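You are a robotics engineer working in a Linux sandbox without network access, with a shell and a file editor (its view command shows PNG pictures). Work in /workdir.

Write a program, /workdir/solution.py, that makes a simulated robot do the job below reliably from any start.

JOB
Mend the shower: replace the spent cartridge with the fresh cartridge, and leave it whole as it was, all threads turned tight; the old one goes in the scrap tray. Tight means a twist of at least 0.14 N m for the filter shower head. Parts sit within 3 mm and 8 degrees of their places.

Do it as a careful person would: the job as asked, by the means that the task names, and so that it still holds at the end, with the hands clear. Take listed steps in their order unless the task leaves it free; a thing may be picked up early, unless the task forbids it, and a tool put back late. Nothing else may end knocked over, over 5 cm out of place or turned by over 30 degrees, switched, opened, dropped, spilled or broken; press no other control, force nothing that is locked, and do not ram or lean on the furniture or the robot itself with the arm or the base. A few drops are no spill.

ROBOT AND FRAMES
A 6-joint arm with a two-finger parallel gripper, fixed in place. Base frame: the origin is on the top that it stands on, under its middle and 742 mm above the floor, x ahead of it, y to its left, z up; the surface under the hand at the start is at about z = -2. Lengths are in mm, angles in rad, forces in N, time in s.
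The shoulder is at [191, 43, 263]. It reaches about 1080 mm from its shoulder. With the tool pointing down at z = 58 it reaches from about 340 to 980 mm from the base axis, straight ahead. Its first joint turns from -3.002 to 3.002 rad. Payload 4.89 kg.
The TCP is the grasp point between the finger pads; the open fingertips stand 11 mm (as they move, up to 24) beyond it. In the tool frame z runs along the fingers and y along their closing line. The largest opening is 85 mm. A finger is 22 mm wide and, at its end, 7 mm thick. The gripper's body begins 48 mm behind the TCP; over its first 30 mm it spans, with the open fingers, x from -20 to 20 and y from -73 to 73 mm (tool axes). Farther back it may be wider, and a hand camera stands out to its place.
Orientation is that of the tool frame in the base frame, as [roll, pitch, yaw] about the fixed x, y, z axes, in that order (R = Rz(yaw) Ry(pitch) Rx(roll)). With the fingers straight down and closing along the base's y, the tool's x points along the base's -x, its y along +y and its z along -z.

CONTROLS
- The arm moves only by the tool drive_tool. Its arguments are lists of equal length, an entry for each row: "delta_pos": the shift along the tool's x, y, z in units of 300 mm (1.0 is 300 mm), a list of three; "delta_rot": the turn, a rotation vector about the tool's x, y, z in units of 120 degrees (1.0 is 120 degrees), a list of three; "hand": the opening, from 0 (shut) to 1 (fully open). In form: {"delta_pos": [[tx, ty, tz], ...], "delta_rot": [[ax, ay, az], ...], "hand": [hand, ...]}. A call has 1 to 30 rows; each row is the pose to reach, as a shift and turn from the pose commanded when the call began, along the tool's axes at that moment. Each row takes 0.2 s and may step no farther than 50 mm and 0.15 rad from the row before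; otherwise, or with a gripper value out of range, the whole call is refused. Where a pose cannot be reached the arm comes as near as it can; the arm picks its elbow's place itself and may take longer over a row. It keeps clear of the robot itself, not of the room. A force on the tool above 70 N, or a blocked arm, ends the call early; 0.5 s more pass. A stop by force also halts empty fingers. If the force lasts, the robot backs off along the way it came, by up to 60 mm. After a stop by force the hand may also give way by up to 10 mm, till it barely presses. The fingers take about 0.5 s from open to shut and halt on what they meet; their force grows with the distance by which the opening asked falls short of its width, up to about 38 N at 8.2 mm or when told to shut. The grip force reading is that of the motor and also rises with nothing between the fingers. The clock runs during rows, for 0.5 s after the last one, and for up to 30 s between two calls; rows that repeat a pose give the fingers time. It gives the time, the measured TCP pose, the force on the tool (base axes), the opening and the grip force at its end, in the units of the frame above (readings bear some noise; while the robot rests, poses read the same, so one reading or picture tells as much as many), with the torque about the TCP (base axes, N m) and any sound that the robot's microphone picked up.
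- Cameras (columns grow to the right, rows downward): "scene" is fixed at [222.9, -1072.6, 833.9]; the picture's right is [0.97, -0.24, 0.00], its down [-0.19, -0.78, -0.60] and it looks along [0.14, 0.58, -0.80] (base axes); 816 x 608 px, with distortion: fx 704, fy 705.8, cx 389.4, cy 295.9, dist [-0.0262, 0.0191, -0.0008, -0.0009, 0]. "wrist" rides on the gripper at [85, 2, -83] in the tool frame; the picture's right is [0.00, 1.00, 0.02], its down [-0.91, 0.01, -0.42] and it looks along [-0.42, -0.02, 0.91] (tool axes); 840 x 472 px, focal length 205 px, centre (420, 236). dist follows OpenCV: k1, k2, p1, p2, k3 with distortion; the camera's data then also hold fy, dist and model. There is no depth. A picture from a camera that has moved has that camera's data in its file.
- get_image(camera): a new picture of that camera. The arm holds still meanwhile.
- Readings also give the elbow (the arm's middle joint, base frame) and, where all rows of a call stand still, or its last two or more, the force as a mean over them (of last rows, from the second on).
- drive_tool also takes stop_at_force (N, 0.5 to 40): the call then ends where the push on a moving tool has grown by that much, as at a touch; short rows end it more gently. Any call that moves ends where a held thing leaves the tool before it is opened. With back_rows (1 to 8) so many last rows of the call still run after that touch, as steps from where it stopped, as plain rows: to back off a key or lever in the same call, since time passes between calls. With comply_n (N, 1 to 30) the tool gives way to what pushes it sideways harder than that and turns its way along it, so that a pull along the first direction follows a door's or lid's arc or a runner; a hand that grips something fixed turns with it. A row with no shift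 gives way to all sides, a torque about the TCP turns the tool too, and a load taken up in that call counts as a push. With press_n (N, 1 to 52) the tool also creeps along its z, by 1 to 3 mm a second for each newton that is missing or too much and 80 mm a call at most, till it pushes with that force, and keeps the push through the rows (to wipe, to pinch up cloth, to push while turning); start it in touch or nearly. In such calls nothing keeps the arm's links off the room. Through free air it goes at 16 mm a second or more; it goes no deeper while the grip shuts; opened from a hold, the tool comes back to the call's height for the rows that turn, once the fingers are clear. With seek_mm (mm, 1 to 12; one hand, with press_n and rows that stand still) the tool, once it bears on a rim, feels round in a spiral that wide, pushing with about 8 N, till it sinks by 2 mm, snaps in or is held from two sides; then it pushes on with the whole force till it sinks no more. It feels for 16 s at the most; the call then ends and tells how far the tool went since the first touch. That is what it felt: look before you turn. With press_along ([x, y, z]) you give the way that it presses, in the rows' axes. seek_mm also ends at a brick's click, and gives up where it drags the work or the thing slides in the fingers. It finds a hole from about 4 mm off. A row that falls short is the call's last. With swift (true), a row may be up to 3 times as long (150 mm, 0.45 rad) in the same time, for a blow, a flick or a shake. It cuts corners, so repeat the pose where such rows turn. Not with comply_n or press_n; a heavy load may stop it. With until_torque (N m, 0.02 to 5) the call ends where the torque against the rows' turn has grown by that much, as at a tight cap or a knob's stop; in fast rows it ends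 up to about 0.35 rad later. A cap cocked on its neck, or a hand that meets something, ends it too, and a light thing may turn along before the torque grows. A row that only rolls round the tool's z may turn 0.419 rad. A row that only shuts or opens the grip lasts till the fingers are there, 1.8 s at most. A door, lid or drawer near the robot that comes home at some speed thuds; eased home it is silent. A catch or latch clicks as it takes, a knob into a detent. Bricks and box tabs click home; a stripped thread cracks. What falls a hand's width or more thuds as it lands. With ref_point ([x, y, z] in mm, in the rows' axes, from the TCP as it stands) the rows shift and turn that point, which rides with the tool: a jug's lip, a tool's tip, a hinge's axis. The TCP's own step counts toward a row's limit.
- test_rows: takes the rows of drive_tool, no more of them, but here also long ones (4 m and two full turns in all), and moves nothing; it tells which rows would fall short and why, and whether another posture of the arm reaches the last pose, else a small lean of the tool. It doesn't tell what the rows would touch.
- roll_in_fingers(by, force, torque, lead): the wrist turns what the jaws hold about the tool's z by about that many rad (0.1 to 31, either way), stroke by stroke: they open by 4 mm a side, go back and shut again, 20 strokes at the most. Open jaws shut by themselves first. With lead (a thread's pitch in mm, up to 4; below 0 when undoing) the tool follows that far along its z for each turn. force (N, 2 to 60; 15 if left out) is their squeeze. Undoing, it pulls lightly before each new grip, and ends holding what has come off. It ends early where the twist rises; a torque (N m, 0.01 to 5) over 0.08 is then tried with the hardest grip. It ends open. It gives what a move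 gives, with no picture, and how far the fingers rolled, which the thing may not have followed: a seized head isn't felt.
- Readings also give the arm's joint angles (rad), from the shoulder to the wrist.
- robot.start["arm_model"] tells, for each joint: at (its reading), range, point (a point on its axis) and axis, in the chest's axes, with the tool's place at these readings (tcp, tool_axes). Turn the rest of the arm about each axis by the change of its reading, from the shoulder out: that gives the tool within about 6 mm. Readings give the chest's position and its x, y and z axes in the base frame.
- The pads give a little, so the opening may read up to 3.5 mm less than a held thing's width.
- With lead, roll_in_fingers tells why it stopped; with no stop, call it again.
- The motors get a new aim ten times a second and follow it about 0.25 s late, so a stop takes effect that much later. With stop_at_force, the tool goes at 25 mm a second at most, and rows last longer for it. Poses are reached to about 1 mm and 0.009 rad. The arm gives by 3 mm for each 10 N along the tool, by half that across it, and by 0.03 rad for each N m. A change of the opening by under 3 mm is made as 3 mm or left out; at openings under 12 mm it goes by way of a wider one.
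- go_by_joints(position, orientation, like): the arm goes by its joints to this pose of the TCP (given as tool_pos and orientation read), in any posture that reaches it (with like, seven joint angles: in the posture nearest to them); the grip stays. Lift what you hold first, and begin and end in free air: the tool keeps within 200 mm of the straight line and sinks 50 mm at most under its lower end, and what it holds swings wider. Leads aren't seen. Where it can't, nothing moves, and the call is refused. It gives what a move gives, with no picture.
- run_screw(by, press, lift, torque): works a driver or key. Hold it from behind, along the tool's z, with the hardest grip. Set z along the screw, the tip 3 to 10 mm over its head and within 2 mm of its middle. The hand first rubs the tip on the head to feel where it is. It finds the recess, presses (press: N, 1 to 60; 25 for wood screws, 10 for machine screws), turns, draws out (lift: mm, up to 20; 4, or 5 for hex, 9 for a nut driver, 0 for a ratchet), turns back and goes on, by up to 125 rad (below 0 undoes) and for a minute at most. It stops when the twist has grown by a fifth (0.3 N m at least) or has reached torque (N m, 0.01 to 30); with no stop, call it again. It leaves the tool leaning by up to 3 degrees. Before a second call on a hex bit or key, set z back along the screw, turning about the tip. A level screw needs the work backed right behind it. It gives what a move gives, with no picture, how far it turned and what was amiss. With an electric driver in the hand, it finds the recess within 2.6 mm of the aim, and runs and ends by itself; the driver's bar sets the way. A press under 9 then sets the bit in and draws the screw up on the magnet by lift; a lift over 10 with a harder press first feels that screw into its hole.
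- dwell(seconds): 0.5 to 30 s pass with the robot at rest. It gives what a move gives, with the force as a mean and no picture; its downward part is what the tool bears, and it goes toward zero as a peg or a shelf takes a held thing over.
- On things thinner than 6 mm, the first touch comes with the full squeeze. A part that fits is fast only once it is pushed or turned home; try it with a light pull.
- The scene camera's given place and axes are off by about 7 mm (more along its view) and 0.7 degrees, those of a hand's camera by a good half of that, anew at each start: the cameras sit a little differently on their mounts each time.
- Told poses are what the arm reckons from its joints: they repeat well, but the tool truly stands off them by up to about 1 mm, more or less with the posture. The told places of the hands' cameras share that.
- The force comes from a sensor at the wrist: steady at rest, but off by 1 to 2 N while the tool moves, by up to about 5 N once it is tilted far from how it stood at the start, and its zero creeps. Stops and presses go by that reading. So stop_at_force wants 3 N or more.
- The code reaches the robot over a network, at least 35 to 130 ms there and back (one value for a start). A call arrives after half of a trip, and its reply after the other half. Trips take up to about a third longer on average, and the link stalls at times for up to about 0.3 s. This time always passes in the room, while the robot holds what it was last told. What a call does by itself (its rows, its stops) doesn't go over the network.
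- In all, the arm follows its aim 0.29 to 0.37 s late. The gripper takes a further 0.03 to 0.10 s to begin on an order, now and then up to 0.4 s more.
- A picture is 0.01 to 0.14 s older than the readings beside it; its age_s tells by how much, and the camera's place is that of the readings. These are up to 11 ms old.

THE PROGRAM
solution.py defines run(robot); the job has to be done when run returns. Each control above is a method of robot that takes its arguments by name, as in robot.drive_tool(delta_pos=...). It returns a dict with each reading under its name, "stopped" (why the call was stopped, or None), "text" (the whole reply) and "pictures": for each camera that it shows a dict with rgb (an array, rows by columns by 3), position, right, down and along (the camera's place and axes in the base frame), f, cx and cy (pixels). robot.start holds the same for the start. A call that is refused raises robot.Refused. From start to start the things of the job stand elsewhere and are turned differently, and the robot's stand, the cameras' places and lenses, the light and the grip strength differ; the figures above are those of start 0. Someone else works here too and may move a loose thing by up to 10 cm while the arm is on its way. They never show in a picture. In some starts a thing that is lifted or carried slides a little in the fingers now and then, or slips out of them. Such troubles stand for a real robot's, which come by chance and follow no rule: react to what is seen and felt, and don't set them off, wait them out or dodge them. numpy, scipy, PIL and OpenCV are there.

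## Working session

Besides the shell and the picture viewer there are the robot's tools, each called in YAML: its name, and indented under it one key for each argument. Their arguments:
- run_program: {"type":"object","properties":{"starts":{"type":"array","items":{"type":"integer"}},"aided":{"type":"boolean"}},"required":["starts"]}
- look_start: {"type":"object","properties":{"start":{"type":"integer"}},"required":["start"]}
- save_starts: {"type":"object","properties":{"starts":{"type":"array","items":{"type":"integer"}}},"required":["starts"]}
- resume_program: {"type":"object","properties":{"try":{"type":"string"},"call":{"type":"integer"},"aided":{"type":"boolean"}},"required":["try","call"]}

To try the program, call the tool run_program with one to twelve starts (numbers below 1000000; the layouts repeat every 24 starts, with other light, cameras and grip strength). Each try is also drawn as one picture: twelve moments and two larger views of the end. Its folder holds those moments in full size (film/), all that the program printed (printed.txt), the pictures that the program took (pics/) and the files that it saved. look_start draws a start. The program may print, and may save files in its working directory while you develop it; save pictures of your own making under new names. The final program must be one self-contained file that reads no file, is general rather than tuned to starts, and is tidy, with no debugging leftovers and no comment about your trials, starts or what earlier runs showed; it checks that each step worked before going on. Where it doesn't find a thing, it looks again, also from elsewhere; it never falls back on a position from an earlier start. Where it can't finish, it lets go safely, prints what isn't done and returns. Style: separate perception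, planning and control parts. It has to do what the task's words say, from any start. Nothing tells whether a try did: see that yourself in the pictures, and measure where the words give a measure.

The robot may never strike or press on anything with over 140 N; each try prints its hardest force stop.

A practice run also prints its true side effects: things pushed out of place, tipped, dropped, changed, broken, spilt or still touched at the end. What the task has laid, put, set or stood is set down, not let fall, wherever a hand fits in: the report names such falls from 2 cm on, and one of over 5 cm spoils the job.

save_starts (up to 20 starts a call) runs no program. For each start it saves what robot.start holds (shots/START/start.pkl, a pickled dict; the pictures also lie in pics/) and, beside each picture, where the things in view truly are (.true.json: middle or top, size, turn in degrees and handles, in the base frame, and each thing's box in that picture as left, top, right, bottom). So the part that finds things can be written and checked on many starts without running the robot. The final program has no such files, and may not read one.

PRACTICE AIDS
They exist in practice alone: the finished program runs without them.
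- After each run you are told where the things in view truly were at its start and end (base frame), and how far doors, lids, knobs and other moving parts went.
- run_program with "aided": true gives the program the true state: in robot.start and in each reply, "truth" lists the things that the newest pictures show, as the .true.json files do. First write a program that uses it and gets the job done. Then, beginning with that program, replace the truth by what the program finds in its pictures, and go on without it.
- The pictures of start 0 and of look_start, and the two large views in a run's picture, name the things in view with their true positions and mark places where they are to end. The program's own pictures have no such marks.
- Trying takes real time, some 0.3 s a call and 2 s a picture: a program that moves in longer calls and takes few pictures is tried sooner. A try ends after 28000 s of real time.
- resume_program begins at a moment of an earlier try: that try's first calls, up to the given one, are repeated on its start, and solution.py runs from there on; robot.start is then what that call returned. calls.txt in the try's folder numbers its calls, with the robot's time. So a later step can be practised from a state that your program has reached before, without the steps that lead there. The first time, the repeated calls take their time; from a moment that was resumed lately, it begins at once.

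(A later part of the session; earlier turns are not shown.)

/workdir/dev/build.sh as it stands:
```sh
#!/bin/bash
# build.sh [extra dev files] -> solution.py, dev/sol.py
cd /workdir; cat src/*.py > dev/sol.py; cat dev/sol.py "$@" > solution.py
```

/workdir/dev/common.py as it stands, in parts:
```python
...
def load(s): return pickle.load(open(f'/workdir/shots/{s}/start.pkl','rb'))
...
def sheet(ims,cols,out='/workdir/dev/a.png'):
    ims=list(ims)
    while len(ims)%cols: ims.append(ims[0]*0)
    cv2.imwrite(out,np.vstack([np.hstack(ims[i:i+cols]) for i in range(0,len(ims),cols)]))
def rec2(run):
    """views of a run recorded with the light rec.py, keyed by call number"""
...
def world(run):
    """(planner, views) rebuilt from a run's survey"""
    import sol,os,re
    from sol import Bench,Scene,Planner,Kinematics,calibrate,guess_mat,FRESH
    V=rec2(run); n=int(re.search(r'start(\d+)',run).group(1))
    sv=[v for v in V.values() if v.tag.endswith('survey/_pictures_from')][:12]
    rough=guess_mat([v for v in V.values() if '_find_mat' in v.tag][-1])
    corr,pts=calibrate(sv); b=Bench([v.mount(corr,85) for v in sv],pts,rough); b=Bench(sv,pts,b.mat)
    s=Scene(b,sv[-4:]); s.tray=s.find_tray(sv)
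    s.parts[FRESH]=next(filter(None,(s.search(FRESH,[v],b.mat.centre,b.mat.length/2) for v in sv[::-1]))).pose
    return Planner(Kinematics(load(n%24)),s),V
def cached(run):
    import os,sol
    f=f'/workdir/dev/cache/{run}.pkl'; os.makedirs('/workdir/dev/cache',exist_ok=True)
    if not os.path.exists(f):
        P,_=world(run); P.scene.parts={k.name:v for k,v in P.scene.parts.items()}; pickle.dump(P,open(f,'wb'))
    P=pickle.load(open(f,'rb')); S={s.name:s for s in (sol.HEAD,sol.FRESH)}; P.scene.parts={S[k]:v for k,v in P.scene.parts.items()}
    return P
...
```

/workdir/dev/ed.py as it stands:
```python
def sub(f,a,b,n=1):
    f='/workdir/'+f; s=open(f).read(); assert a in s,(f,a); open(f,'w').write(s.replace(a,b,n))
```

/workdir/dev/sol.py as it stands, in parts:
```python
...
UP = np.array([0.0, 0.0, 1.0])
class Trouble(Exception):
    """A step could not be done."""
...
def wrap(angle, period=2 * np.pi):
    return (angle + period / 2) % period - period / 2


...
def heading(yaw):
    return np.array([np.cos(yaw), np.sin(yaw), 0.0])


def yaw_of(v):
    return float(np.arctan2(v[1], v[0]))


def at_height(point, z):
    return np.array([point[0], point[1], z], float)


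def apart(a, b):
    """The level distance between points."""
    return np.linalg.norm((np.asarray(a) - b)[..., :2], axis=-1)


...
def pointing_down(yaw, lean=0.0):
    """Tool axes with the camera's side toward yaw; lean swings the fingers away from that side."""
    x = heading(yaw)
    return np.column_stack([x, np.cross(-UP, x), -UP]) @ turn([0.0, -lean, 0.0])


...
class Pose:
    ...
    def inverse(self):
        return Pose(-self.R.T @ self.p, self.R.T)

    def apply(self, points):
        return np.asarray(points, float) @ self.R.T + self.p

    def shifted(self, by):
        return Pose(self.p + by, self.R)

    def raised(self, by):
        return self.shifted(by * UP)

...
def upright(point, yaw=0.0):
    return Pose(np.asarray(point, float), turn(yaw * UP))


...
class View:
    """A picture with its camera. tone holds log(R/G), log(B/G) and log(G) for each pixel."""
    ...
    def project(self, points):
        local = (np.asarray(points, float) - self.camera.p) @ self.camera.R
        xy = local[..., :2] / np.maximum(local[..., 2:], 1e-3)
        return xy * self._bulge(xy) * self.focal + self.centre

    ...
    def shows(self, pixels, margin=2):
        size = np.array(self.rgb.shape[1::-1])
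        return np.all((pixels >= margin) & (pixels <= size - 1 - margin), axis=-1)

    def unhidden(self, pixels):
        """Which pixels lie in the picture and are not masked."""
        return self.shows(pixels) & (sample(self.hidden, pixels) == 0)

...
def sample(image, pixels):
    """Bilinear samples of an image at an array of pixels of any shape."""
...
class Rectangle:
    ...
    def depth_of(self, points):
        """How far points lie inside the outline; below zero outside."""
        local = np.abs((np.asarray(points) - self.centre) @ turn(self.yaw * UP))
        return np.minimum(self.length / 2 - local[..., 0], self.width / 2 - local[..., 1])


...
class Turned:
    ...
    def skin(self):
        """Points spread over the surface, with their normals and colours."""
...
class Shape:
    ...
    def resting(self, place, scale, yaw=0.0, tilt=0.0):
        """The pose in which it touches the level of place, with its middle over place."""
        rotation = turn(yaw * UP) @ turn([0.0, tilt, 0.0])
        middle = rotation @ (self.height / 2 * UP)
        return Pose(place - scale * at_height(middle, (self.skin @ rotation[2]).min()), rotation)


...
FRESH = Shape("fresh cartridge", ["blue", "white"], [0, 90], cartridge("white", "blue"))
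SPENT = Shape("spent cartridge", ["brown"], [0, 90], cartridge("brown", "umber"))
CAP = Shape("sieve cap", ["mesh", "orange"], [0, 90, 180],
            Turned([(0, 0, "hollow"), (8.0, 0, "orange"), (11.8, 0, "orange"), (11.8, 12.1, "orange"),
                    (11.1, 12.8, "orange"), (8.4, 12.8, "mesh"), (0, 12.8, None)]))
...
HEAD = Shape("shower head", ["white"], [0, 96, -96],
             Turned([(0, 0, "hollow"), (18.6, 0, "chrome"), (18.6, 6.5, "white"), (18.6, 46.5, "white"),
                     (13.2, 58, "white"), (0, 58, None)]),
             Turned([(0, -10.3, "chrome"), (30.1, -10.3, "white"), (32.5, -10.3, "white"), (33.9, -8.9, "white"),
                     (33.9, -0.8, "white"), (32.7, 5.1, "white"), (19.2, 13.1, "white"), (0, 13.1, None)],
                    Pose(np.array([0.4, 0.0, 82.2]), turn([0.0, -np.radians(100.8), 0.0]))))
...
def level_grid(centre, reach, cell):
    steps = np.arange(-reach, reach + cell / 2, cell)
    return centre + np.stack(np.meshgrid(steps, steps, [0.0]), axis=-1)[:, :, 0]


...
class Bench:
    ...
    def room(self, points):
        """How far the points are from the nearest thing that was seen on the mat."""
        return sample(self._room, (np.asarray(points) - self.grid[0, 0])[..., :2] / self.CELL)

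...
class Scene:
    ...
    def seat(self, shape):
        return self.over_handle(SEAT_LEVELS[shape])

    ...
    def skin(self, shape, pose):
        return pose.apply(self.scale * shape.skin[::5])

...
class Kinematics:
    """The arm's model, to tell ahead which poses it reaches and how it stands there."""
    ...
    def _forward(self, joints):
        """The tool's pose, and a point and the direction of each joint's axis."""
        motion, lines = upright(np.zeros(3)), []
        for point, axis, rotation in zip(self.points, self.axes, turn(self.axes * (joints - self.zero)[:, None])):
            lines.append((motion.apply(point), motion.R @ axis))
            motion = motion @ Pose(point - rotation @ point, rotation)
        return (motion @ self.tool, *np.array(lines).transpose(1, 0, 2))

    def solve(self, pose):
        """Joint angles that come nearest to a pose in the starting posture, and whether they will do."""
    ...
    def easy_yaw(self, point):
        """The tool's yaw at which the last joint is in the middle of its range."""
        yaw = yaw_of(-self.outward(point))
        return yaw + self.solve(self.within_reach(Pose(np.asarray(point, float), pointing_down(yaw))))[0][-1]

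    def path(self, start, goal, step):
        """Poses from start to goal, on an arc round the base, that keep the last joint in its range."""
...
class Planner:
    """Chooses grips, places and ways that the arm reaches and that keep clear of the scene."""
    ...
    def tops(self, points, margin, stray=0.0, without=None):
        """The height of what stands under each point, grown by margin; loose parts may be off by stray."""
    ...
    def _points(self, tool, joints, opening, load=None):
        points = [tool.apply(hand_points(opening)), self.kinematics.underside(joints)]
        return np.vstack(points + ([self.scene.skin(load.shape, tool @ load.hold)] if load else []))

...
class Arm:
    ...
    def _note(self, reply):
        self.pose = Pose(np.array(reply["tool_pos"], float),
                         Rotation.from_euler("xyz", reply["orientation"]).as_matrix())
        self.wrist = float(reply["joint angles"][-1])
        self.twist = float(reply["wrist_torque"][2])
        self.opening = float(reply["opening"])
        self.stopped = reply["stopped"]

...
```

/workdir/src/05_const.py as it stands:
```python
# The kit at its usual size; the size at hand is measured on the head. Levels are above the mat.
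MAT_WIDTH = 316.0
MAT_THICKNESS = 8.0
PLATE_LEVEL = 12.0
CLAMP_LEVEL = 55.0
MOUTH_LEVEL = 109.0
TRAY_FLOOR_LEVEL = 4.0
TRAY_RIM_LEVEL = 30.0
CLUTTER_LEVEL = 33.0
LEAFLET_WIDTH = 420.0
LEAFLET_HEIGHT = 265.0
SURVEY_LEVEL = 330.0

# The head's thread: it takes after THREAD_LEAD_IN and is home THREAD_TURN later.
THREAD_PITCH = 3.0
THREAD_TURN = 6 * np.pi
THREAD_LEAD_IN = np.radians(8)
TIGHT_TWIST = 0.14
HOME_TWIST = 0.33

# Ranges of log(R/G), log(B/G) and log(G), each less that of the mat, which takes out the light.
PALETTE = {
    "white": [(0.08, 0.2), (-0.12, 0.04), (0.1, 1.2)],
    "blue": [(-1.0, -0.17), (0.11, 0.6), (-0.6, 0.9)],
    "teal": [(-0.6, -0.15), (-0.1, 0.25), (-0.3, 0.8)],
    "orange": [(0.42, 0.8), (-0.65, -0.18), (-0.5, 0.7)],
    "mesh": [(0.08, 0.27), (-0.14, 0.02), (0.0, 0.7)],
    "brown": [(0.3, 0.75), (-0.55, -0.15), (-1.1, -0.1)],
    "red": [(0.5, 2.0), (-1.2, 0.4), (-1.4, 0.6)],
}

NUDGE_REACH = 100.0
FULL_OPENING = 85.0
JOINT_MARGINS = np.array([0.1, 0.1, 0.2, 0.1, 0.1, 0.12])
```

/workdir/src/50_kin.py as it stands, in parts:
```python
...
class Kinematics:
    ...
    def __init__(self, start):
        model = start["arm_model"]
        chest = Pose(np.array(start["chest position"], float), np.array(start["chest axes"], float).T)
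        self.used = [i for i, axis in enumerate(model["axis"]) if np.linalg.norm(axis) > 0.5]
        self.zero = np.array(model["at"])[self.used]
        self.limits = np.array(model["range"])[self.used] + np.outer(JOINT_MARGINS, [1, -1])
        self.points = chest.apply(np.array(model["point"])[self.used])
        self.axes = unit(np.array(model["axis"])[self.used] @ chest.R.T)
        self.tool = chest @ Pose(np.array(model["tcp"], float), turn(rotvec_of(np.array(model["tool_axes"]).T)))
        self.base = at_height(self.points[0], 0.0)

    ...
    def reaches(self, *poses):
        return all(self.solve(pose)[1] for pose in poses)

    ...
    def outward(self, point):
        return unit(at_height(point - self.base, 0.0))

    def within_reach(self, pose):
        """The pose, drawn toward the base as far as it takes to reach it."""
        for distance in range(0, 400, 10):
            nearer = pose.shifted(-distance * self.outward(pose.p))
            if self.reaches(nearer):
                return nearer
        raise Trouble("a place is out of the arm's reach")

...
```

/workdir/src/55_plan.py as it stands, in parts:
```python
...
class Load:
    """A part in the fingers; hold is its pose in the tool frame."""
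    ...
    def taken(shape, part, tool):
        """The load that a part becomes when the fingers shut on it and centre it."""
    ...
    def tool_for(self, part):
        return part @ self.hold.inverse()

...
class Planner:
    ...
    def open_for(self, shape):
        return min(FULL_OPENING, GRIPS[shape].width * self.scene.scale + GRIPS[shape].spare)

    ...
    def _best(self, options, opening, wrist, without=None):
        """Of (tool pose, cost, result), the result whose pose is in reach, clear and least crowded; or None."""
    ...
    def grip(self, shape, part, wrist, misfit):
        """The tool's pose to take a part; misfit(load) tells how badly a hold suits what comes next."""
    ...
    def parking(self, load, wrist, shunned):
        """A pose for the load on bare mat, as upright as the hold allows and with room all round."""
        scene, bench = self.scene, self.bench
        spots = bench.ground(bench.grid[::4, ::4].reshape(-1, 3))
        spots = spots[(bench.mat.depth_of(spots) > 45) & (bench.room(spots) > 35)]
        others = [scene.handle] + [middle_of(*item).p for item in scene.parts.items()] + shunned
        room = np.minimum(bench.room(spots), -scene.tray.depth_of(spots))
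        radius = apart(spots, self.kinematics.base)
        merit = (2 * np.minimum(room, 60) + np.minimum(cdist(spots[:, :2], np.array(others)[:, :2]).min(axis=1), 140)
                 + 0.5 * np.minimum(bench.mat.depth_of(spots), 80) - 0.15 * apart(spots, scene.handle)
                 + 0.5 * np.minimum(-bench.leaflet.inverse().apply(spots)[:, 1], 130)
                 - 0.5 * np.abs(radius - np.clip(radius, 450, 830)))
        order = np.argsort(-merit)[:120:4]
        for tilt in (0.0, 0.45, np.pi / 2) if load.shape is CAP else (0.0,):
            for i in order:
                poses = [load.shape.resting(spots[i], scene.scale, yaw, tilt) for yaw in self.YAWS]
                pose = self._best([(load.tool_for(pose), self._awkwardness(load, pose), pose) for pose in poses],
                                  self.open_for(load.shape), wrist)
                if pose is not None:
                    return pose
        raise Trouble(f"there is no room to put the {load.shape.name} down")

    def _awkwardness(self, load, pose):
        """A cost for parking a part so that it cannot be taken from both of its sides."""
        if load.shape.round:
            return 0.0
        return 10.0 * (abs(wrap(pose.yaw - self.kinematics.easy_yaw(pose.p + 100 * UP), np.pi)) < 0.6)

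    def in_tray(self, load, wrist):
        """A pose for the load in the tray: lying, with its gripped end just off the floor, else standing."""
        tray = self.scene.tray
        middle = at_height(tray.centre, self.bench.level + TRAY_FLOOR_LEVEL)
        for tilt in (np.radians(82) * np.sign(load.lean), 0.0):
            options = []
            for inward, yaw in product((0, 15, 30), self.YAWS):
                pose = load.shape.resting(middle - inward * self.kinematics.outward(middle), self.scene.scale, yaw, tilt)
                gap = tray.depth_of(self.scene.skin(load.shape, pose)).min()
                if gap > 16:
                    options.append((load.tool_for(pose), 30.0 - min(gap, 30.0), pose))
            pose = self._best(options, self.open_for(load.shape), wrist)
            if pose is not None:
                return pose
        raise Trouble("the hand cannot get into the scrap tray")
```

View /workdir/dev/a.png

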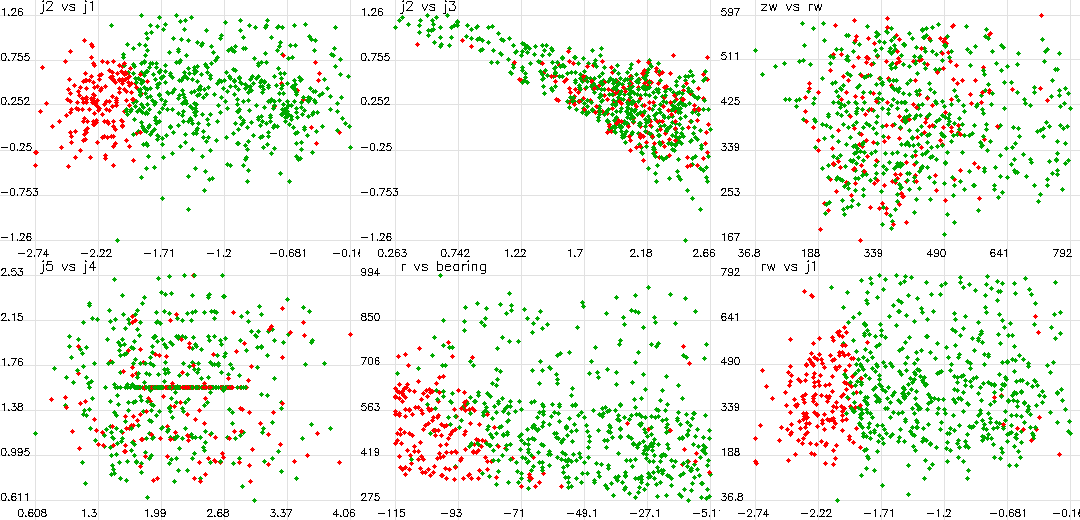

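```bash
cd /workdir/dev; cat > t2.py <<'EOF'
from common import *; from sol import *
ims=[]
for n in [0,1,3,4,5,6,7,10,12,16,19,22,24,29,30,34,2,11]:
    d=load(n); v=View(d['pictures']['scene']); g=level_grid(np.array([0,-60.,0]),270,3.)[::-1]
    im=sample(v.rgb,v.project(g))[...,::-1].copy()*v.shows(v.project(g))[...,None]; im=cv2.convertScaleAbs(im,alpha=1.8); cv2.putText(im,str(n),(2,12),0,.5,(255,0,255)); ims.append(im)
    print(n,Kinematics(d).base[:2],d['joint angles'][0],end='; ')
sheet(ims,6)
k=Kinematics(load(6)); D=pickle.load(open('../runs/020_start6/body.pkl','rb'))
a=Pose(np.array([330,-480,330.]),pointing_down(k.easy_yaw(np.array([330,-480,330.]))))
for p,R,n,rep in D:
    if 'joint 6' in rep['text']:
        J=np.array([k.solve(q)[0] for q in k.path(a,Pose(p,R),60)]); print(J[-1,5].round(2),np.abs(np.unwrap(J[:,5])).max().round(2),rep['text'][17:30],n,end='|')
EOF
python t2.py
```

```text
0 [60.  0.] -1.253; 1 [60.  0.] -1.408; 3 [60.    0.08] -2.073; 4 [60.   0.1] -1.639; 5 [59.9   0.21] -1.237; 6 [60.2 -0.1] 0.063; 7 [59.8   0.12] -0.651; 10 [59.9  0. ] -1.676; 12 [60.3 -0.1] -1.48; 16 [59.9   0.02] -2.021; 19 [59.9  -0.01] -1.15; 22 [60.  -0.1] -1.536; 24 [60.1  0.1] -1.084; 29 [60.1  -0.09] -0.693; 30 [60.  0.] 0.319; 34 [60.  -0.1] -1.906; 2 [59.9   0.08] 0.635; 11 [60.    0.02] -0.689; -2.58 2.58  row 4 (row 4 4|-2.88 2.88  row 5 (row 5 5|-2.51 2.51  row 5 (row 5 5|-2.55 2.55  row 5 (row 5 5|2.84 2.84  row 4 (row 4 4|-2.5 2.5  row 4 (row 4 4|-2.86 2.86  row 5 (row 5 5|-2.78 2.78  row 4 (row 4 4|2.67 2.67  row 4 (row 4 4|2.85 2.85  row 5 (row 5 5|-2.61 2.61  row 5 (row 5 5|-2.55 2.55  row 5 (row 5 5|-2.8 2.8  row 4 (row 4 4|-2.39 2.39  row 4 (row 4 4|
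```

View /workdir/dev/a.png

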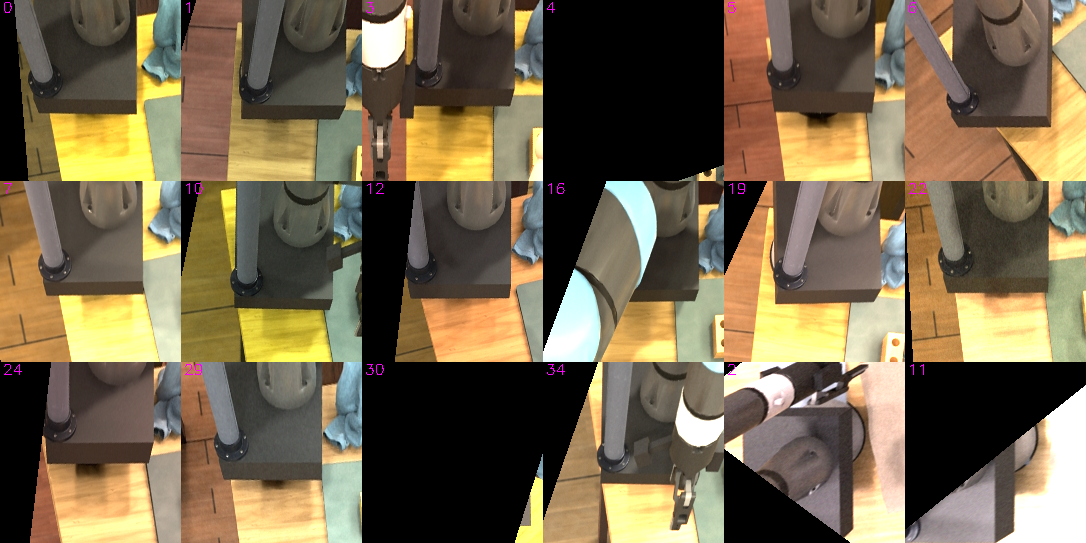

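```bash
cd /workdir && PYTHONPATH=dev python - <<'EOF'
from ed import sub
sub('src/05_const.py','''"red": [(0.5, 2.0), (-1.2, 0.4), (-1.4, 0.6)]''','''"red": [(0.47, 3.0), (-4.0, 0.5), (-2.0, 0.8)]''')
sub('src/05_const.py','''JOINT_MARGINS =''','''EASY_REACH = 560.0
# Beyond this angle of the first joint the arm may meet the pole of its stand.
POLE_ANGLE = -1.83
JOINT_MARGINS =''')
sub('src/50_kin.py','''[1, -1])
        self.points''','''[1, -1])
        self.limits[0, 0] = POLE_ANGLE
        self.points''')
sub('src/50_kin.py','''        """The pose, drawn toward the base as far as it takes to reach it."""
        for distance in range(0, 400, 10):
            nearer = pose.shifted(-distance * self.outward(pose.p))
''','''        """The pose, drawn toward the middle of the arm's range as far as it takes to reach it."""
        easy = self.base + EASY_REACH * heading(np.clip(yaw_of(pose.p - self.base), -1.0, 1.0))
        for share in np.linspace(0, 1, 41):
            nearer = pose.shifted(share * at_height(easy - pose.p, 0.0))
''')
sub('dev/common.py',"    return P\n","    P.kinematics.limits[0,0]=sol.POLE_ANGLE; return P\n")
EOF
dev/build.sh; cd dev; cat > t.py <<'EOF'
from common import *; from sol import *
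ims=[]
for run in ['015_start11','015_start2','015_start6','015_start10']:
    P=cached(run); V=rec2(run); s=P.scene; b=s.bench; k=P.kinematics
    sv=[v for v in V.values() if v.tag.endswith('survey/_pictures_from')][:8]
    F=upright(b.mat.centre,b.mat.yaw); g=F.apply(level_grid(np.zeros(3),480,1.8)[130:-130])
    A=np.array([np.where(v.unhidden(v.project(g))[...,None],sample(v.rgb,v.project(g)),np.nan) for v in sv]); im=np.nan_to_num(np.nanmedian(A,0)).astype(np.uint8)[...,::-1].copy()
    for i in range(0,g.shape[0],12):
        for j in range(0,g.shape[1],24):
            p=g[i,j]; y=yaw_of(-k.outward(p))
            n=sum(k.reaches(Pose(p+h*UP,pointing_down(y))) for h in (30,110,200,270))
            cv2.circle(im,(j,i),2,[(0,0,0),(0,0,255),(0,160,255),(255,255,0),(0,255,0)][n],-1)
    ims.append(im); print(run,b.level,s.handle)
sheet(ims,2)
EOF
python t.py 2>&1 | grep -v -i -e warn -e nanmed
```

```text
015_start11 -102.6313377126117 [ 891.59 -186.76 -102.63]
015_start2 -103.06877715003401 [ 934.83   80.44 -103.07]
015_start6 3.8833964120483984 [431.33 -98.9    3.88]
015_start10 0.688904497889439 [ 373.47 -446.82    0.69]
```

View /workdir/dev/a.png

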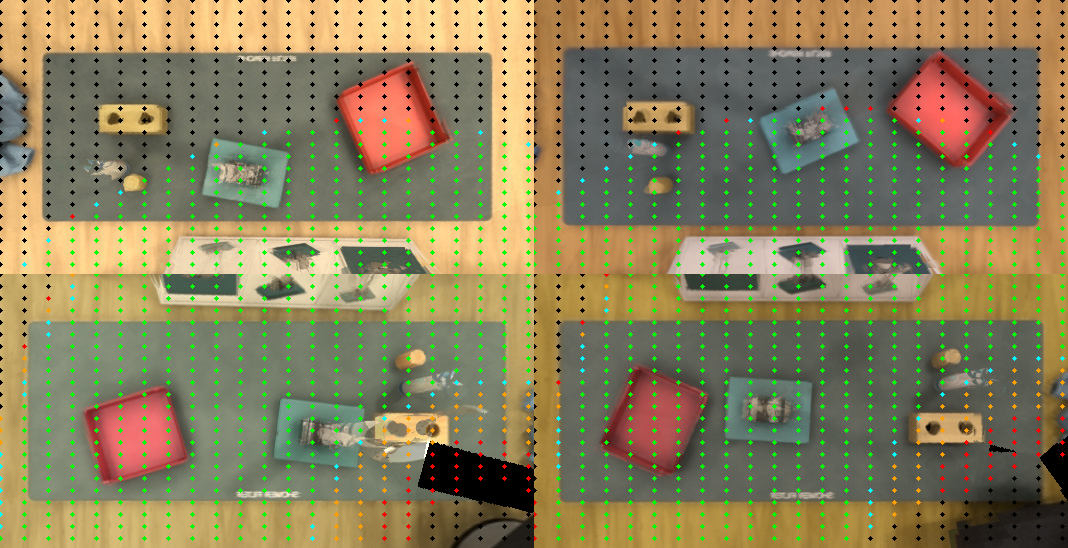

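```bash
cd /workdir/dev; cat > t2.py <<'EOF'
from common import *; from sol import *
import time
k=Kinematics(load(2)); print(load(2)['arm_model']['range'])
for z in (-70,58,170):
  for x in (330,350,370,930,945,955,965,975,985):
    p=Pose(np.array([x,0,z*1.]),pointing_down(np.pi)); j,ok=k.solve(p); print(x,z,ok,j[:4],(k._forward(j)[0].p-p.p).round(1))
t=time.time(); [k.solve(p) for _ in range(100)]; print((time.time()-t)/100)
EOF
python t2.py
```

```text
[[-2.96706, 2.96706], [-1.65806, 1.95477], [0.0, 0.0], [0.03491, 2.86234], [-1.15192, 4.76475], [-2.96706, 2.96706], [-3.05433, 3.05433]]
330 -70 False [-0.52  0.98  2.66  3.73] [ 45.  -25.7  -6. ]
350 -70 False [-0.48  0.92  2.66  3.62] [ 20.2 -10.5  -2.2]
370 -70 True [-0.45  0.87  2.65  3.52] [ 0. -0.  0.]
930 -70 True [-0.15  1.35  0.72  2.06] [-0.  0.  0.]
945 -70 True [-0.15  1.4   0.6   2.  ] [-0.  0.  0.]
955 -70 True [-0.15  1.44  0.51  1.95] [-0.  0.  0.]
965 -70 True [-0.15  1.49  0.41  1.9 ] [-0.  0.  0.]
975 -70 True [-0.15  1.56  0.26  1.82] [-0.  0.  0.]
985 -70 False [-0.15  1.63  0.23  1.73] [-48.9   7.1 -59.6]
330 58 False [-0.52  0.08  2.66  2.89] [ 75.2 -43.   42.2]
350 58 False [-0.48  0.15  2.66  2.9 ] [ 48.2 -25.1  22.4]
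370 58 False [-0.45  0.19  2.66  2.89] [18.7 -9.   7.4]
930 58 True [-0.15  1.16  0.75  1.91] [-0.  0. -0.]
945 58 True [-0.15  1.22  0.64  1.86] [-0.  0. -0.]
955 58 True [-0.15  1.26  0.55  1.81] [-0.  0. -0.]
965 58 True [-0.15  1.31  0.46  1.76] [-0.  0. -0.]
975 58 True [-0.15  1.37  0.33  1.7 ] [-0.2  0.  -0. ]
985 58 False [-0.15  1.45  0.23  1.6 ] [-23.7   3.5 -38.1]
330 170 True [-0.52 -0.43  2.65  2.22] [-0. -0. -0.]
350 170 True [-0.48 -0.35  2.61  2.27] [-0. -0. -0.]
370 170 True [-0.45 -0.27  2.57  2.3 ] [-0.1  0.  -0. ]
930 170 True [-0.15  1.07  0.65  1.72] [-0.  0. -0.]
945 170 True [-0.15  1.13  0.52  1.65] [-0.  0. -0.]
955 170 True [-0.15  1.18  0.42  1.6 ] [-0.  0. -0.]
965 170 True [-0.15  1.25  0.28  1.53] [-0.1  0.  -0. ]
975 170 False [-0.15  1.33  0.23  1.44] [-30.2   4.5 -56.2]
985 170 False [-0.15  1.44  0.23  1.33] [ -92.3   13.5 -157.7]
0.006446642875671387
```

```bash
cd /workdir && PYTHONPATH=dev python - <<'EOF'
from ed import sub
sub('src/05_const.py','''JOINT_MARGINS = np.array([0.1, 0.1, 0.2, 0.1, 0.1, 0.12])''','''# The elbow is kept this far from straight, and every joint this far from its ends.
LEAST_BEND = 0.23
JOINT_MARGIN = 0.11''')
sub('src/50_kin.py','''np.outer(JOINT_MARGINS, [1, -1])
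        self.limits[0, 0] = POLE_ANGLE''','''[JOINT_MARGIN, -JOINT_MARGIN]
        self.limits[[0, 2], 0] = POLE_ANGLE, LEAST_BEND''')
sub('dev/common.py',"P.kinematics.limits[0,0]=sol.POLE_ANGLE;","P.kinematics=sol.Kinematics(load(int(run.split('start')[1])%24));")
sub('src/55_plan.py','''        spots = spots[(bench.mat.depth_of(spots) > 45) & (bench.room(spots) > 35)]
''','''        spots = spots[(bench.mat.depth_of(spots) > 35) & (bench.room(spots) > 35) & (scene.tray.depth_of(spots) < -35)]
        spots = spots[np.abs(apart(spots, self.kinematics.base) - 615) < 275]
''')
sub('src/55_plan.py','''np.clip(radius, 450, 830)''','''np.clip(radius, 420, 810)''')
sub('src/55_plan.py','''        return 10.0 * (abs(wrap(pose.yaw - self.kinematics.easy_yaw(pose.p + 100 * UP), np.pi)) < 0.6)''','''        return 20.0 * abs(abs(wrap(pose.yaw - self.kinematics.easy_yaw(pose.p + 100 * UP), np.pi)) - 0.75)''')
sub('src/55_plan.py','''    def in_tray(self, load, wrist):''','''    def onto_handle(self, load, yaws, wrist):
        """The load's seated pose, at the one of these yaws that suits the hand best; or None."""
        seats = [upright(self.scene.seat(load.shape).p, yaw) for yaw in yaws]
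        return self._best([(load.tool_for(seat), 0.0, seat) for seat in seats], self.open_for(load.shape), wrist)

    def in_tray(self, load, wrist):''')
EOF
dev/build.sh; cd dev; cat > dry.py <<'EOF'
from common import *; from sol import *
import os,time
np.set_printoptions(precision=0)
def dry(run):
    P=cached(run); s=P.scene; k=P.kinematics; o=[]; w=0
    L=lambda p:s.bench.leaflet.inverse().apply(p)[:2]
    def take(sh,m):
        t=P.grip(sh,s.parts[sh],0,m); return Load.taken(sh,s.parts.pop(sh),t)
    try:
        for sh in (HEAD,CAP):
            l=take(sh,lambda l:100*abs(l.lean))
            if sh is HEAD: s.parts.update({CAP:s.seat(CAP),SPENT:s.seat(SPENT)})
            s.parts[sh]=P.parking(l,w,[]); o.append(f'{sh.name[-4:]} {np.degrees(l.lean):.0f} {L(s.parts[sh].p)}')
        l=take(SPENT,lambda l:100*abs(l.lean-np.radians(37))); p=P.in_tray(l,w); o.append(f'spent {np.degrees(l.lean):.0f} tilt {np.degrees(p.tilt):.0f} gap {s.tray.depth_of(s.skin(SPENT,p)).min():.0f}')
        for sh in (FRESH,CAP):
            l=take(sh,lambda l:100*abs(l.lean)); p=P.onto_handle(l,P.YAWS,0); o.append(f'{np.degrees(l.lean):.0f} {p is not None}'); s.parts[sh]=s.seat(sh)
        l=take(HEAD,lambda l:100*abs(l.lean)); o.append(f'{np.degrees(l.lean):.0f}')
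    except Trouble as t: o.append(str(t))
    print(run,'H',L(s.handle),'T',L(s.tray.centre),*o,sep=' | ')
if __name__=='__main__':
  for f in sorted(os.listdir('cache')): dry(f[:-4])
EOF
time python dry.py
```

```text
015_start1 | H | [ -96. -148.] | T | [ 233. -211.] | head -0 [  37. -205.] |  cap -0 [ -72. -274.] | spent 37 tilt 82 gap 26 | -0 True | -0 True | -0
015_start10 | H | [  64. -160.] | T | [ 260. -178.] | head -0 [ -76. -162.] |  cap -0 [ 148. -269.] | spent 37 tilt 82 gap 29 | -0 True | -0 True | -0
015_start11 | H | [-76. -85.] | T | [ 169. -177.] | head -0 [ 62. -75.] |  cap -0 [286. -71.] | spent 37 tilt 0 gap 52 | 12 True | -0 True | -0
015_start13 | H | [  29. -112.] | T | [ 225. -202.] | head -0 [291. -77.] |  cap -0 [148. -54.] | spent 37 tilt 0 gap 58 | -0 True | -0 True | -0
015_start2 | H | [  15. -168.] | T | [ 247. -200.] | head -0 [140. -98.] |  cap -0 [-102.  -94.] | spent 37 tilt 0 gap 31 | -0 True | -0 True | -0
015_start3 | H | [ -35. -233.] | T | [ 233. -200.] | head -0 [  73. -136.] |  cap -0 [ -71. -104.] | spent 37 tilt 82 gap 31 | -0 True | -0 True | -0
015_start4 | H | [-119. -133.] | T | [ 170. -187.] | head -0 [  21. -136.] |  cap -0 [-171. -264.] | spent 37 tilt 0 gap 58 | -0 True | -0 True | -0
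015_start5 | H | [  86. -225.] | T | [ 315. -175.] | head -0 [ -45. -176.] |  cap -0 [ 170. -118.] | spent 37 tilt 82 gap 23 | -0 True | -0 True | -0
015_start6 | H | [ -67. -199.] | T | [ 251. -202.] | head -0 [  67. -156.] |  cap -0 [  68. -281.] | spent 37 tilt 0 gap 56 | -0 True | -0 True | -0
015_start7 | H | [  -7. -147.] | T | [ 217. -207.] | head -0 [  78. -266.] |  cap -0 [131. -97.] | spent 37 tilt 82 gap 27 | -0 True | -0 True | -0
015_start8 | H | [   4. -175.] | T | [ 236. -173.] | head -0 [-116. -242.] |  cap -0 [ 125. -241.] | spent 37 tilt 0 gap 47 | -0 True | -0 True | -0
015_start9 | H | [ -31. -146.] | T | [ 227. -177.] | head -0 [  77. -238.] |  cap -0 [-136. -250.] | spent 37 tilt 82 gap 19 | -0 True | -0 True | -0
real	0m25.129s
user	0m25.003s
sys	0m0.118s
```

```bash
cd /workdir/dev; cat > t2.py <<'EOF'
from dry import *
def dbg(self,load,wrist):
    tray=self.scene.tray; middle=at_height(tray.centre,self.bench.level+4); o=[]
    for yaw in self.YAWS:
        pose=load.shape.resting(middle,self.scene.scale,yaw,np.radians(82)); tool=load.tool_for(pose); j,ok=self.kinematics.solve(tool)
        pts=self._points(tool,j,42); bad=pts[:,2]<self.tops(pts,1.0)
        o.append('R' if not ok else str(tool.inverse().apply(pts[bad][0])) if bad.any() else 'U' if not self.kinematics.reaches(tool.raised(self.bench.level+270-tool.p[2])) else 'ok')
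    print(*o); raise Trouble('x')
Planner.in_tray=dbg
for n in (4,6,8,2,11,13): dry(f'015_start{n}')
EOF
python t2.py | grep -v ^015
```

```text
[-11.  33.   4.] [-11. -33.   4.] [-11. -33.   4.] [-11. -33.   4.] [-11. -33.   4.] [-11.  33.   4.] R [-11. -33.   4.] [-11. -33.   4.] [-11. -33.   4.] [-11. -33.   4.] R R [-11. -33.   4.] [-11. -33.   4.] R R R R R R R R [-11.  33.   4.]
[-11.  33.   4.] [-11.  33.   4.] [-11. -33.   4.] [-11. -33.   4.] [-11. -33.   4.] [-11. -33.   4.] [-11.  33.   4.] [-11.  33.   4.] [ -70.  -45. -130.] R [-11. -33.   4.] [-11. -33.   4.] [-11.  33.   4.] [-11.  33.   4.] [-11. -33.   4.] [-11. -33.   4.] [-11. -33.   4.] [-11. -33.   4.] [-11.  33.   4.] [-11.  33.   4.] U [-11. -33.   4.] [-11. -33.   4.] [-11. -33.   4.]
[-11. -21.  22.] [-11. -21.  22.] [-11. -28.  22.] [-11. -33.   4.] [ -55.  132. -140.] [-11. -33.   4.] R R [-11.  21.  22.] [-11.  21.  22.] [-11. -33.   4.] [-11. -21.  22.] [-11. -21.  22.] [-11. -21.  22.] [-11. -28.  22.] R R R R R R R R R
R R R R R R R R R [  40.  338. -271.] [ -13.  258. -285.] [-11.  33.   4.] R R [-11.  33.   4.] [-11.  33.   4.] [-11. -33.   4.] [-11. -33.   4.] [-11. -33.   4.] R R R R R
R R R R R R R [-11. -33.   4.] [-11.  33.   4.] [-11.  33.   4.] [ -45.  213. -332.] R R [-11. -33.   4.] [-11.  33.   4.] [-11.  33.   4.] [-40. -35. -78.] [ -43. -275. -354.] R R R R R R
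R R R R R R R R [-11.  33.   4.] [-11.  33.   4.] [-11. -33.   4.] [-11. -33.   4.] R R [-11. -33.   4.] [-127.  -80. -433.] [-106. -167. -419.] [ -87. -244. -380.] [-11.  33.   4.] R R R R R
```

```bash
cd /workdir; grep -h SLID runs/015_start*/printed.txt | cut -c1-170; grep -h -A3 "picked" runs/015_start9/printed.txt runs/015_start11/printed.txt | grep -v -e find -e '^--' -e tray| cut -c1-150 | head -30
```

```text
[115 239s]   SLID spent cartridge [-2.4 -0.9  2.1] err [ 0.8 -1.1 -1.1] tilt 81/82 before err [ 0.3 -1.7  1.2] tilt 82/82
[121 254s]   SLID spent cartridge [ 4.   0.2 -2.5] err [ 0.6 -1.4 -1. ] tilt 86/86 before err [ 0.3 -0.8 -2.5] tilt 82/86
[129 271s]   SLID spent cartridge [ 2.8  0.1 -3.4] err [ 0.6 -0.5 -0.8] tilt 84/86 before err [ 1.  -0.8 -3.4] tilt 82/86
[149 319s]   SLID spent cartridge [-0.2  0.6  1.2] err [-4.5 -0.5 -1.5] tilt 1/1 before err [-2.8  0.1 -0.7] tilt 0/1
[151 324s]   SLID spent cartridge [ 0.2 -0.6 -1. ] err [-0.2 -1.1 -0.6] tilt 81/82 before err [-0.4 -1.7 -2.2] tilt 82/82
[122 245s]   SLID spent cartridge [-2.  -0.4  2.8] err [-1.2 -1.2 -2.8] tilt 81/82 before err [-0.7 -0.6 -0.2] tilt 82/82
[148 301s]   SLID spent cartridge [ 2.7 -0.2 -2.8] err [-0.1 -0.9 -1.8] tilt 85/86 before err [-0.5 -0.9 -3.8] tilt 82/86
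[154 314s]   SLID spent cartridge [ 3.6 -0.  -3. ] err [-0.5 -1.1 -1.3] tilt 85/87 before err [-0.3 -0.9 -3.7] tilt 82/87
[111 236s]   SLID spent cartridge [-1.6  0.6  4.4] err [ 1.9 -4.3  7.2] tilt 1/1 before err [ 0.7 -1.3  9.8] tilt 0/1
[154 318s]   SLID fresh cartridge [-0.2  0.2  3. ] err [ 1.  -1.1 -0.6] tilt 1/0 before err [ 0.4 -1.3  2.2] tilt 0/0
[100 209s]   SLID spent cartridge [-2.5  0.   0.6] err [-0.3 -0.5  1. ] tilt 3/0 before err [-0.4 -0.1  0.1] tilt 0/0
[103 207s]   SLID spent cartridge [-2.  -0.4  3. ] err [ 2.6 -1.8 -2.5] tilt 0/1 before err [ 0.5  0.7 -1.4] tilt 0/1
[57 127s]   SLID shower head [-1.5 -1.7 -0.3] err [-0.6  0.1 -0.6] tilt 2/2 dyaw -6.6 before err [-1.4  0.7 -0.8] tilt 0/2 dyaw -6.6
[112 230s]   SLID spent cartridge [ 4.   0.1 -3.2] err [ 0.8 -0.2 -1.2] tilt 86/88 before err [ 0.6 -0.1 -3.1] tilt 82/88
[120 245s]   SLID spent cartridge [ 3.7  0.4 -3.4] err [ 0.8 -0.1 -1.1] tilt 86/88 before err [ 0.7  0.3 -3.5] tilt 82/88
[133 276s]   SLID spent cartridge [-4.4 -0.5  5.1] err [ 1.6 -0.1 -2. ] tilt 78/79 before err [ 1.4 -0.4  1.7] tilt 82/79
[147 308s]   SLID spent cartridge [-4.  -0.   3.1] err [ 1.2  0.5 -2.4] tilt 78/79 before err [ 1.6  0.3 -0.2] tilt 82/79
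[157 334s]   SLID spent cartridge [ 2.9 -0.5 -2.3] err [-0.4  2.7 -1.4] tilt 3/5 before err [-1.4  3.7 -1.5] tilt 0/5
[107 222s]   SLID spent cartridge [-1.3  0.4  1.7] err [-0.5 -0.1 -1.8] tilt 81/82 before err [-0.2 -0.4 -0.4] tilt 82/82
[113 235s]   SLID spent cartridge [ 3.7  0.3 -3.7] err [-0.4  0.1 -0.9] tilt 85/87 before err [-0.7 -0.1 -3.8] tilt 82/87
[119 248s]   SLID spent cartridge [ 3.8  0.5 -3.8] err [ 0.9  0.4 -0.3] tilt 86/88 before err [ 0.9  0.1 -2.9] tilt 82/88
[127 264s]   SLID spent cartridge [ 3.4 -0.1 -4.1] err [0.7 0.3 0.2] tilt 85/89 before err [ 0.5  0.4 -2.9] tilt 82/89
[100 214s]   SLID spent cartridge [-1.7  0.4  1.9] err [-0.8  1.3 -1.2] tilt 0/0 before err [ 0.  -0.6 -0.8] tilt 0/0
[122 249s]   SLID spent cartridge [-1.7  0.3  2.2] err [ 1.8 -0.6 -2.7] tilt 81/82 before err [ 1.5 -0.2 -0.5] tilt 82/82
[180 383s]   SLID spent cartridge [-0.8  0.2 -0.3] err [-0.6 -0.4  0.2] tilt 2/1 before err [-1.8 -0.5 -0.5] tilt 0/1
[100 204s]   SLID spent cartridge [-1.9  0.3  2.7] err [ 1.3 -0.7 -1.6] tilt 1/0 before err [-1.  -0.3 -0.5] tilt 0/0
[75 160s]   SLID shower head [-8.6  1.2  0.4] err [ 0.6 -0.2 -0.1] tilt 5/6 dyaw -3.9 before err [-0.3 -3.3  0.5] tilt 0/6 dyaw -3.9
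[175 344s]   SLID sieve cap [-1.5  0.1  1.5] err [ 1.1 -1.6 -1.5] tilt 0/0 before err [ 0.5 -0.4 -0. ] tilt 0/0
[97 198s]  picked sieve cap op 24.4/24.4 17.4 lean -0 [-0.4  0.  26.3] err [ 0.6 -0.4  0.4] tilt 0/0
[102 209s]   lower sieve cap -2.2 [-0.2 -0.2 -2.2] [0.6, -0.1, 0.0] err [ 0.6 -0.  -0. ] tilt 0/0
[109 221s] DONE put_cap_aside
[119 239s]  picked spent cartridge op 23.2/23.2 26.9 lean 37 [49.7 -0.  82.8] err [ 0.7 -0.9 -0.7] tilt 0/1
[126 255s]   lower spent cartridge -2.7 [ 0.8 -1.3 -2.7] [1.0, 0.0, 1.4] err [ 1.5 -1.  -1.1] tilt 0/0
[145 288s]  picked fresh cartridge op 23.2/23.2 27.4 lean 0 [-0.1 -0.  93. ] err [ 0.9 -1.  -0.9] tilt 0/1
[153 303s]   lower fresh cartridge None [  0.1   0.1 -10.3] [0.2, -0.6, -0.5] err [ 0.5 -0.6  2.4] tilt 0/0
[162 320s] DONE insert_fresh_cartridge
[172 339s]  picked sieve cap op 24.4/24.4 18.2 lean -0 [-0.3  0.  25.6] err [ 0.3 -0.2  0.3] tilt 0/0
[175 344s]   SLID sieve cap [-1.5  0.1  1.5] err [ 1.1 -1.6 -1.5] tilt 0/0 before err [ 0.5 -0.4 -0. ] tilt 0/0
[177 349s]   lower sieve cap -3.4 [ 0.3 -0.3 -3.4] [0.4, -0.2, 0.4] err [ 1.4 -1.9 -0.8] tilt 0/0
[193 377s]  picked shower head op 70.0/70.0 26.8 lean -0 [ 0.1  0.  90.8] err [ 0.6 -0.3 -0.2] tilt 0/0 dyaw 0.3
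[199 390s]   lower shower head 0.2 [-0.9 -0.7  0.2] [-0.1, -1.0, 0.1] err [ 0.  -0.6  0.1] tilt 0/0 dyaw 0.7
[260 508s] DONE screw_head_on 4.7:0.03 3.1:0.03 3.1:0.01 3.1:0.03 3.2:0.02 0.9:0.04 1.7:0.03 0.6:0.01 1.7:0.03 1.5:-0.18! 0.14 0.16 0.18 0.2 0.21 0.23
[84 179s]  picked sieve cap op 23.2/22.9 17.8 lean -0 [ 0.4  0.  25.7] err [ 0.3 -0.6  0.1] tilt 0/0
[89 191s]   lower sieve cap -0.9 [-0.  -0.  -0.9] [0.1, 0.0, 0.5] err [ 0.9 -0.9  0.3] tilt 0/0
[96 203s] DONE put_cap_aside
[107 224s]  picked spent cartridge op 22.0/21.9 27.0 lean 37 [47.1  0.  78.3] err [ 0.4 -0.6 -0.7] tilt 0/0
[111 236s]   SLID spent cartridge [-1.6  0.6  4.4] err [ 1.9 -4.3  7.2] tilt 1/1 before err [ 0.7 -1.3  9.8] tilt 0/1
[132 276s]  picked fresh cartridge op 22.0/21.9 27.1 lean 12 [14.8 -0.  87.3] err [-0.5 -0.6 -0.8] tilt 0/0
[134 280s] STOP stopped in row 6: the held thing left the tool; the commanded pose is now the measured one [927.1, -368.3, 109.0] [-0.7, -0.7, 0.0] 0.
[134 280s]    extra {'heard': 'thud'}
Trying again: a move was cut short (stopped in row 6: the held thing left the tool; the commanded pose is now the measured one).
[151 312s]  picked fresh cartridge op 21.6/21.9 26.8 lean 12 [15.2  0.  87. ] err [ 0.2 -0.7 -0.5] tilt 0/0
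[154 318s]   SLID fresh cartridge [-0.2  0.2  3. ] err [ 1.  -1.1 -0.6] tilt 1/0 before err [ 0.4 -1.3  2.2] tilt 0/0
[158 326s]   lower fresh cartridge -1.5 [ 0.4 -0.4 -1.5] [-0.1, -0.2, 1.2] err [ 1.2 -0.3 -1.1] tilt 0/0
[171 350s]  picked fresh cartridge op 22.0/21.9 27.2 lean -12 [-14.8  -0.   86.3] err [ 0.2 -0.2 -0.8] tilt 0/0
[176 360s]   lower fresh cartridge -0.1 [-0.3 -0.2 -0.1] [0.2, -0.5, 0.4] err [-0.3 -1.1  0.3] tilt 0/0
[189 383s]  picked fresh cartridge op 22.0/21.9 26.2 lean -12 [-15.6   0.   86.8] err [-0.1 -0.8 -0.7] tilt 0/0
[196 403s]   lower fresh cartridge -1.3 [-0.  -0.  -1.3] [-0.2, 0.2, 1.2] err [-0.  -0.9 -0.9] tilt 0/0
```

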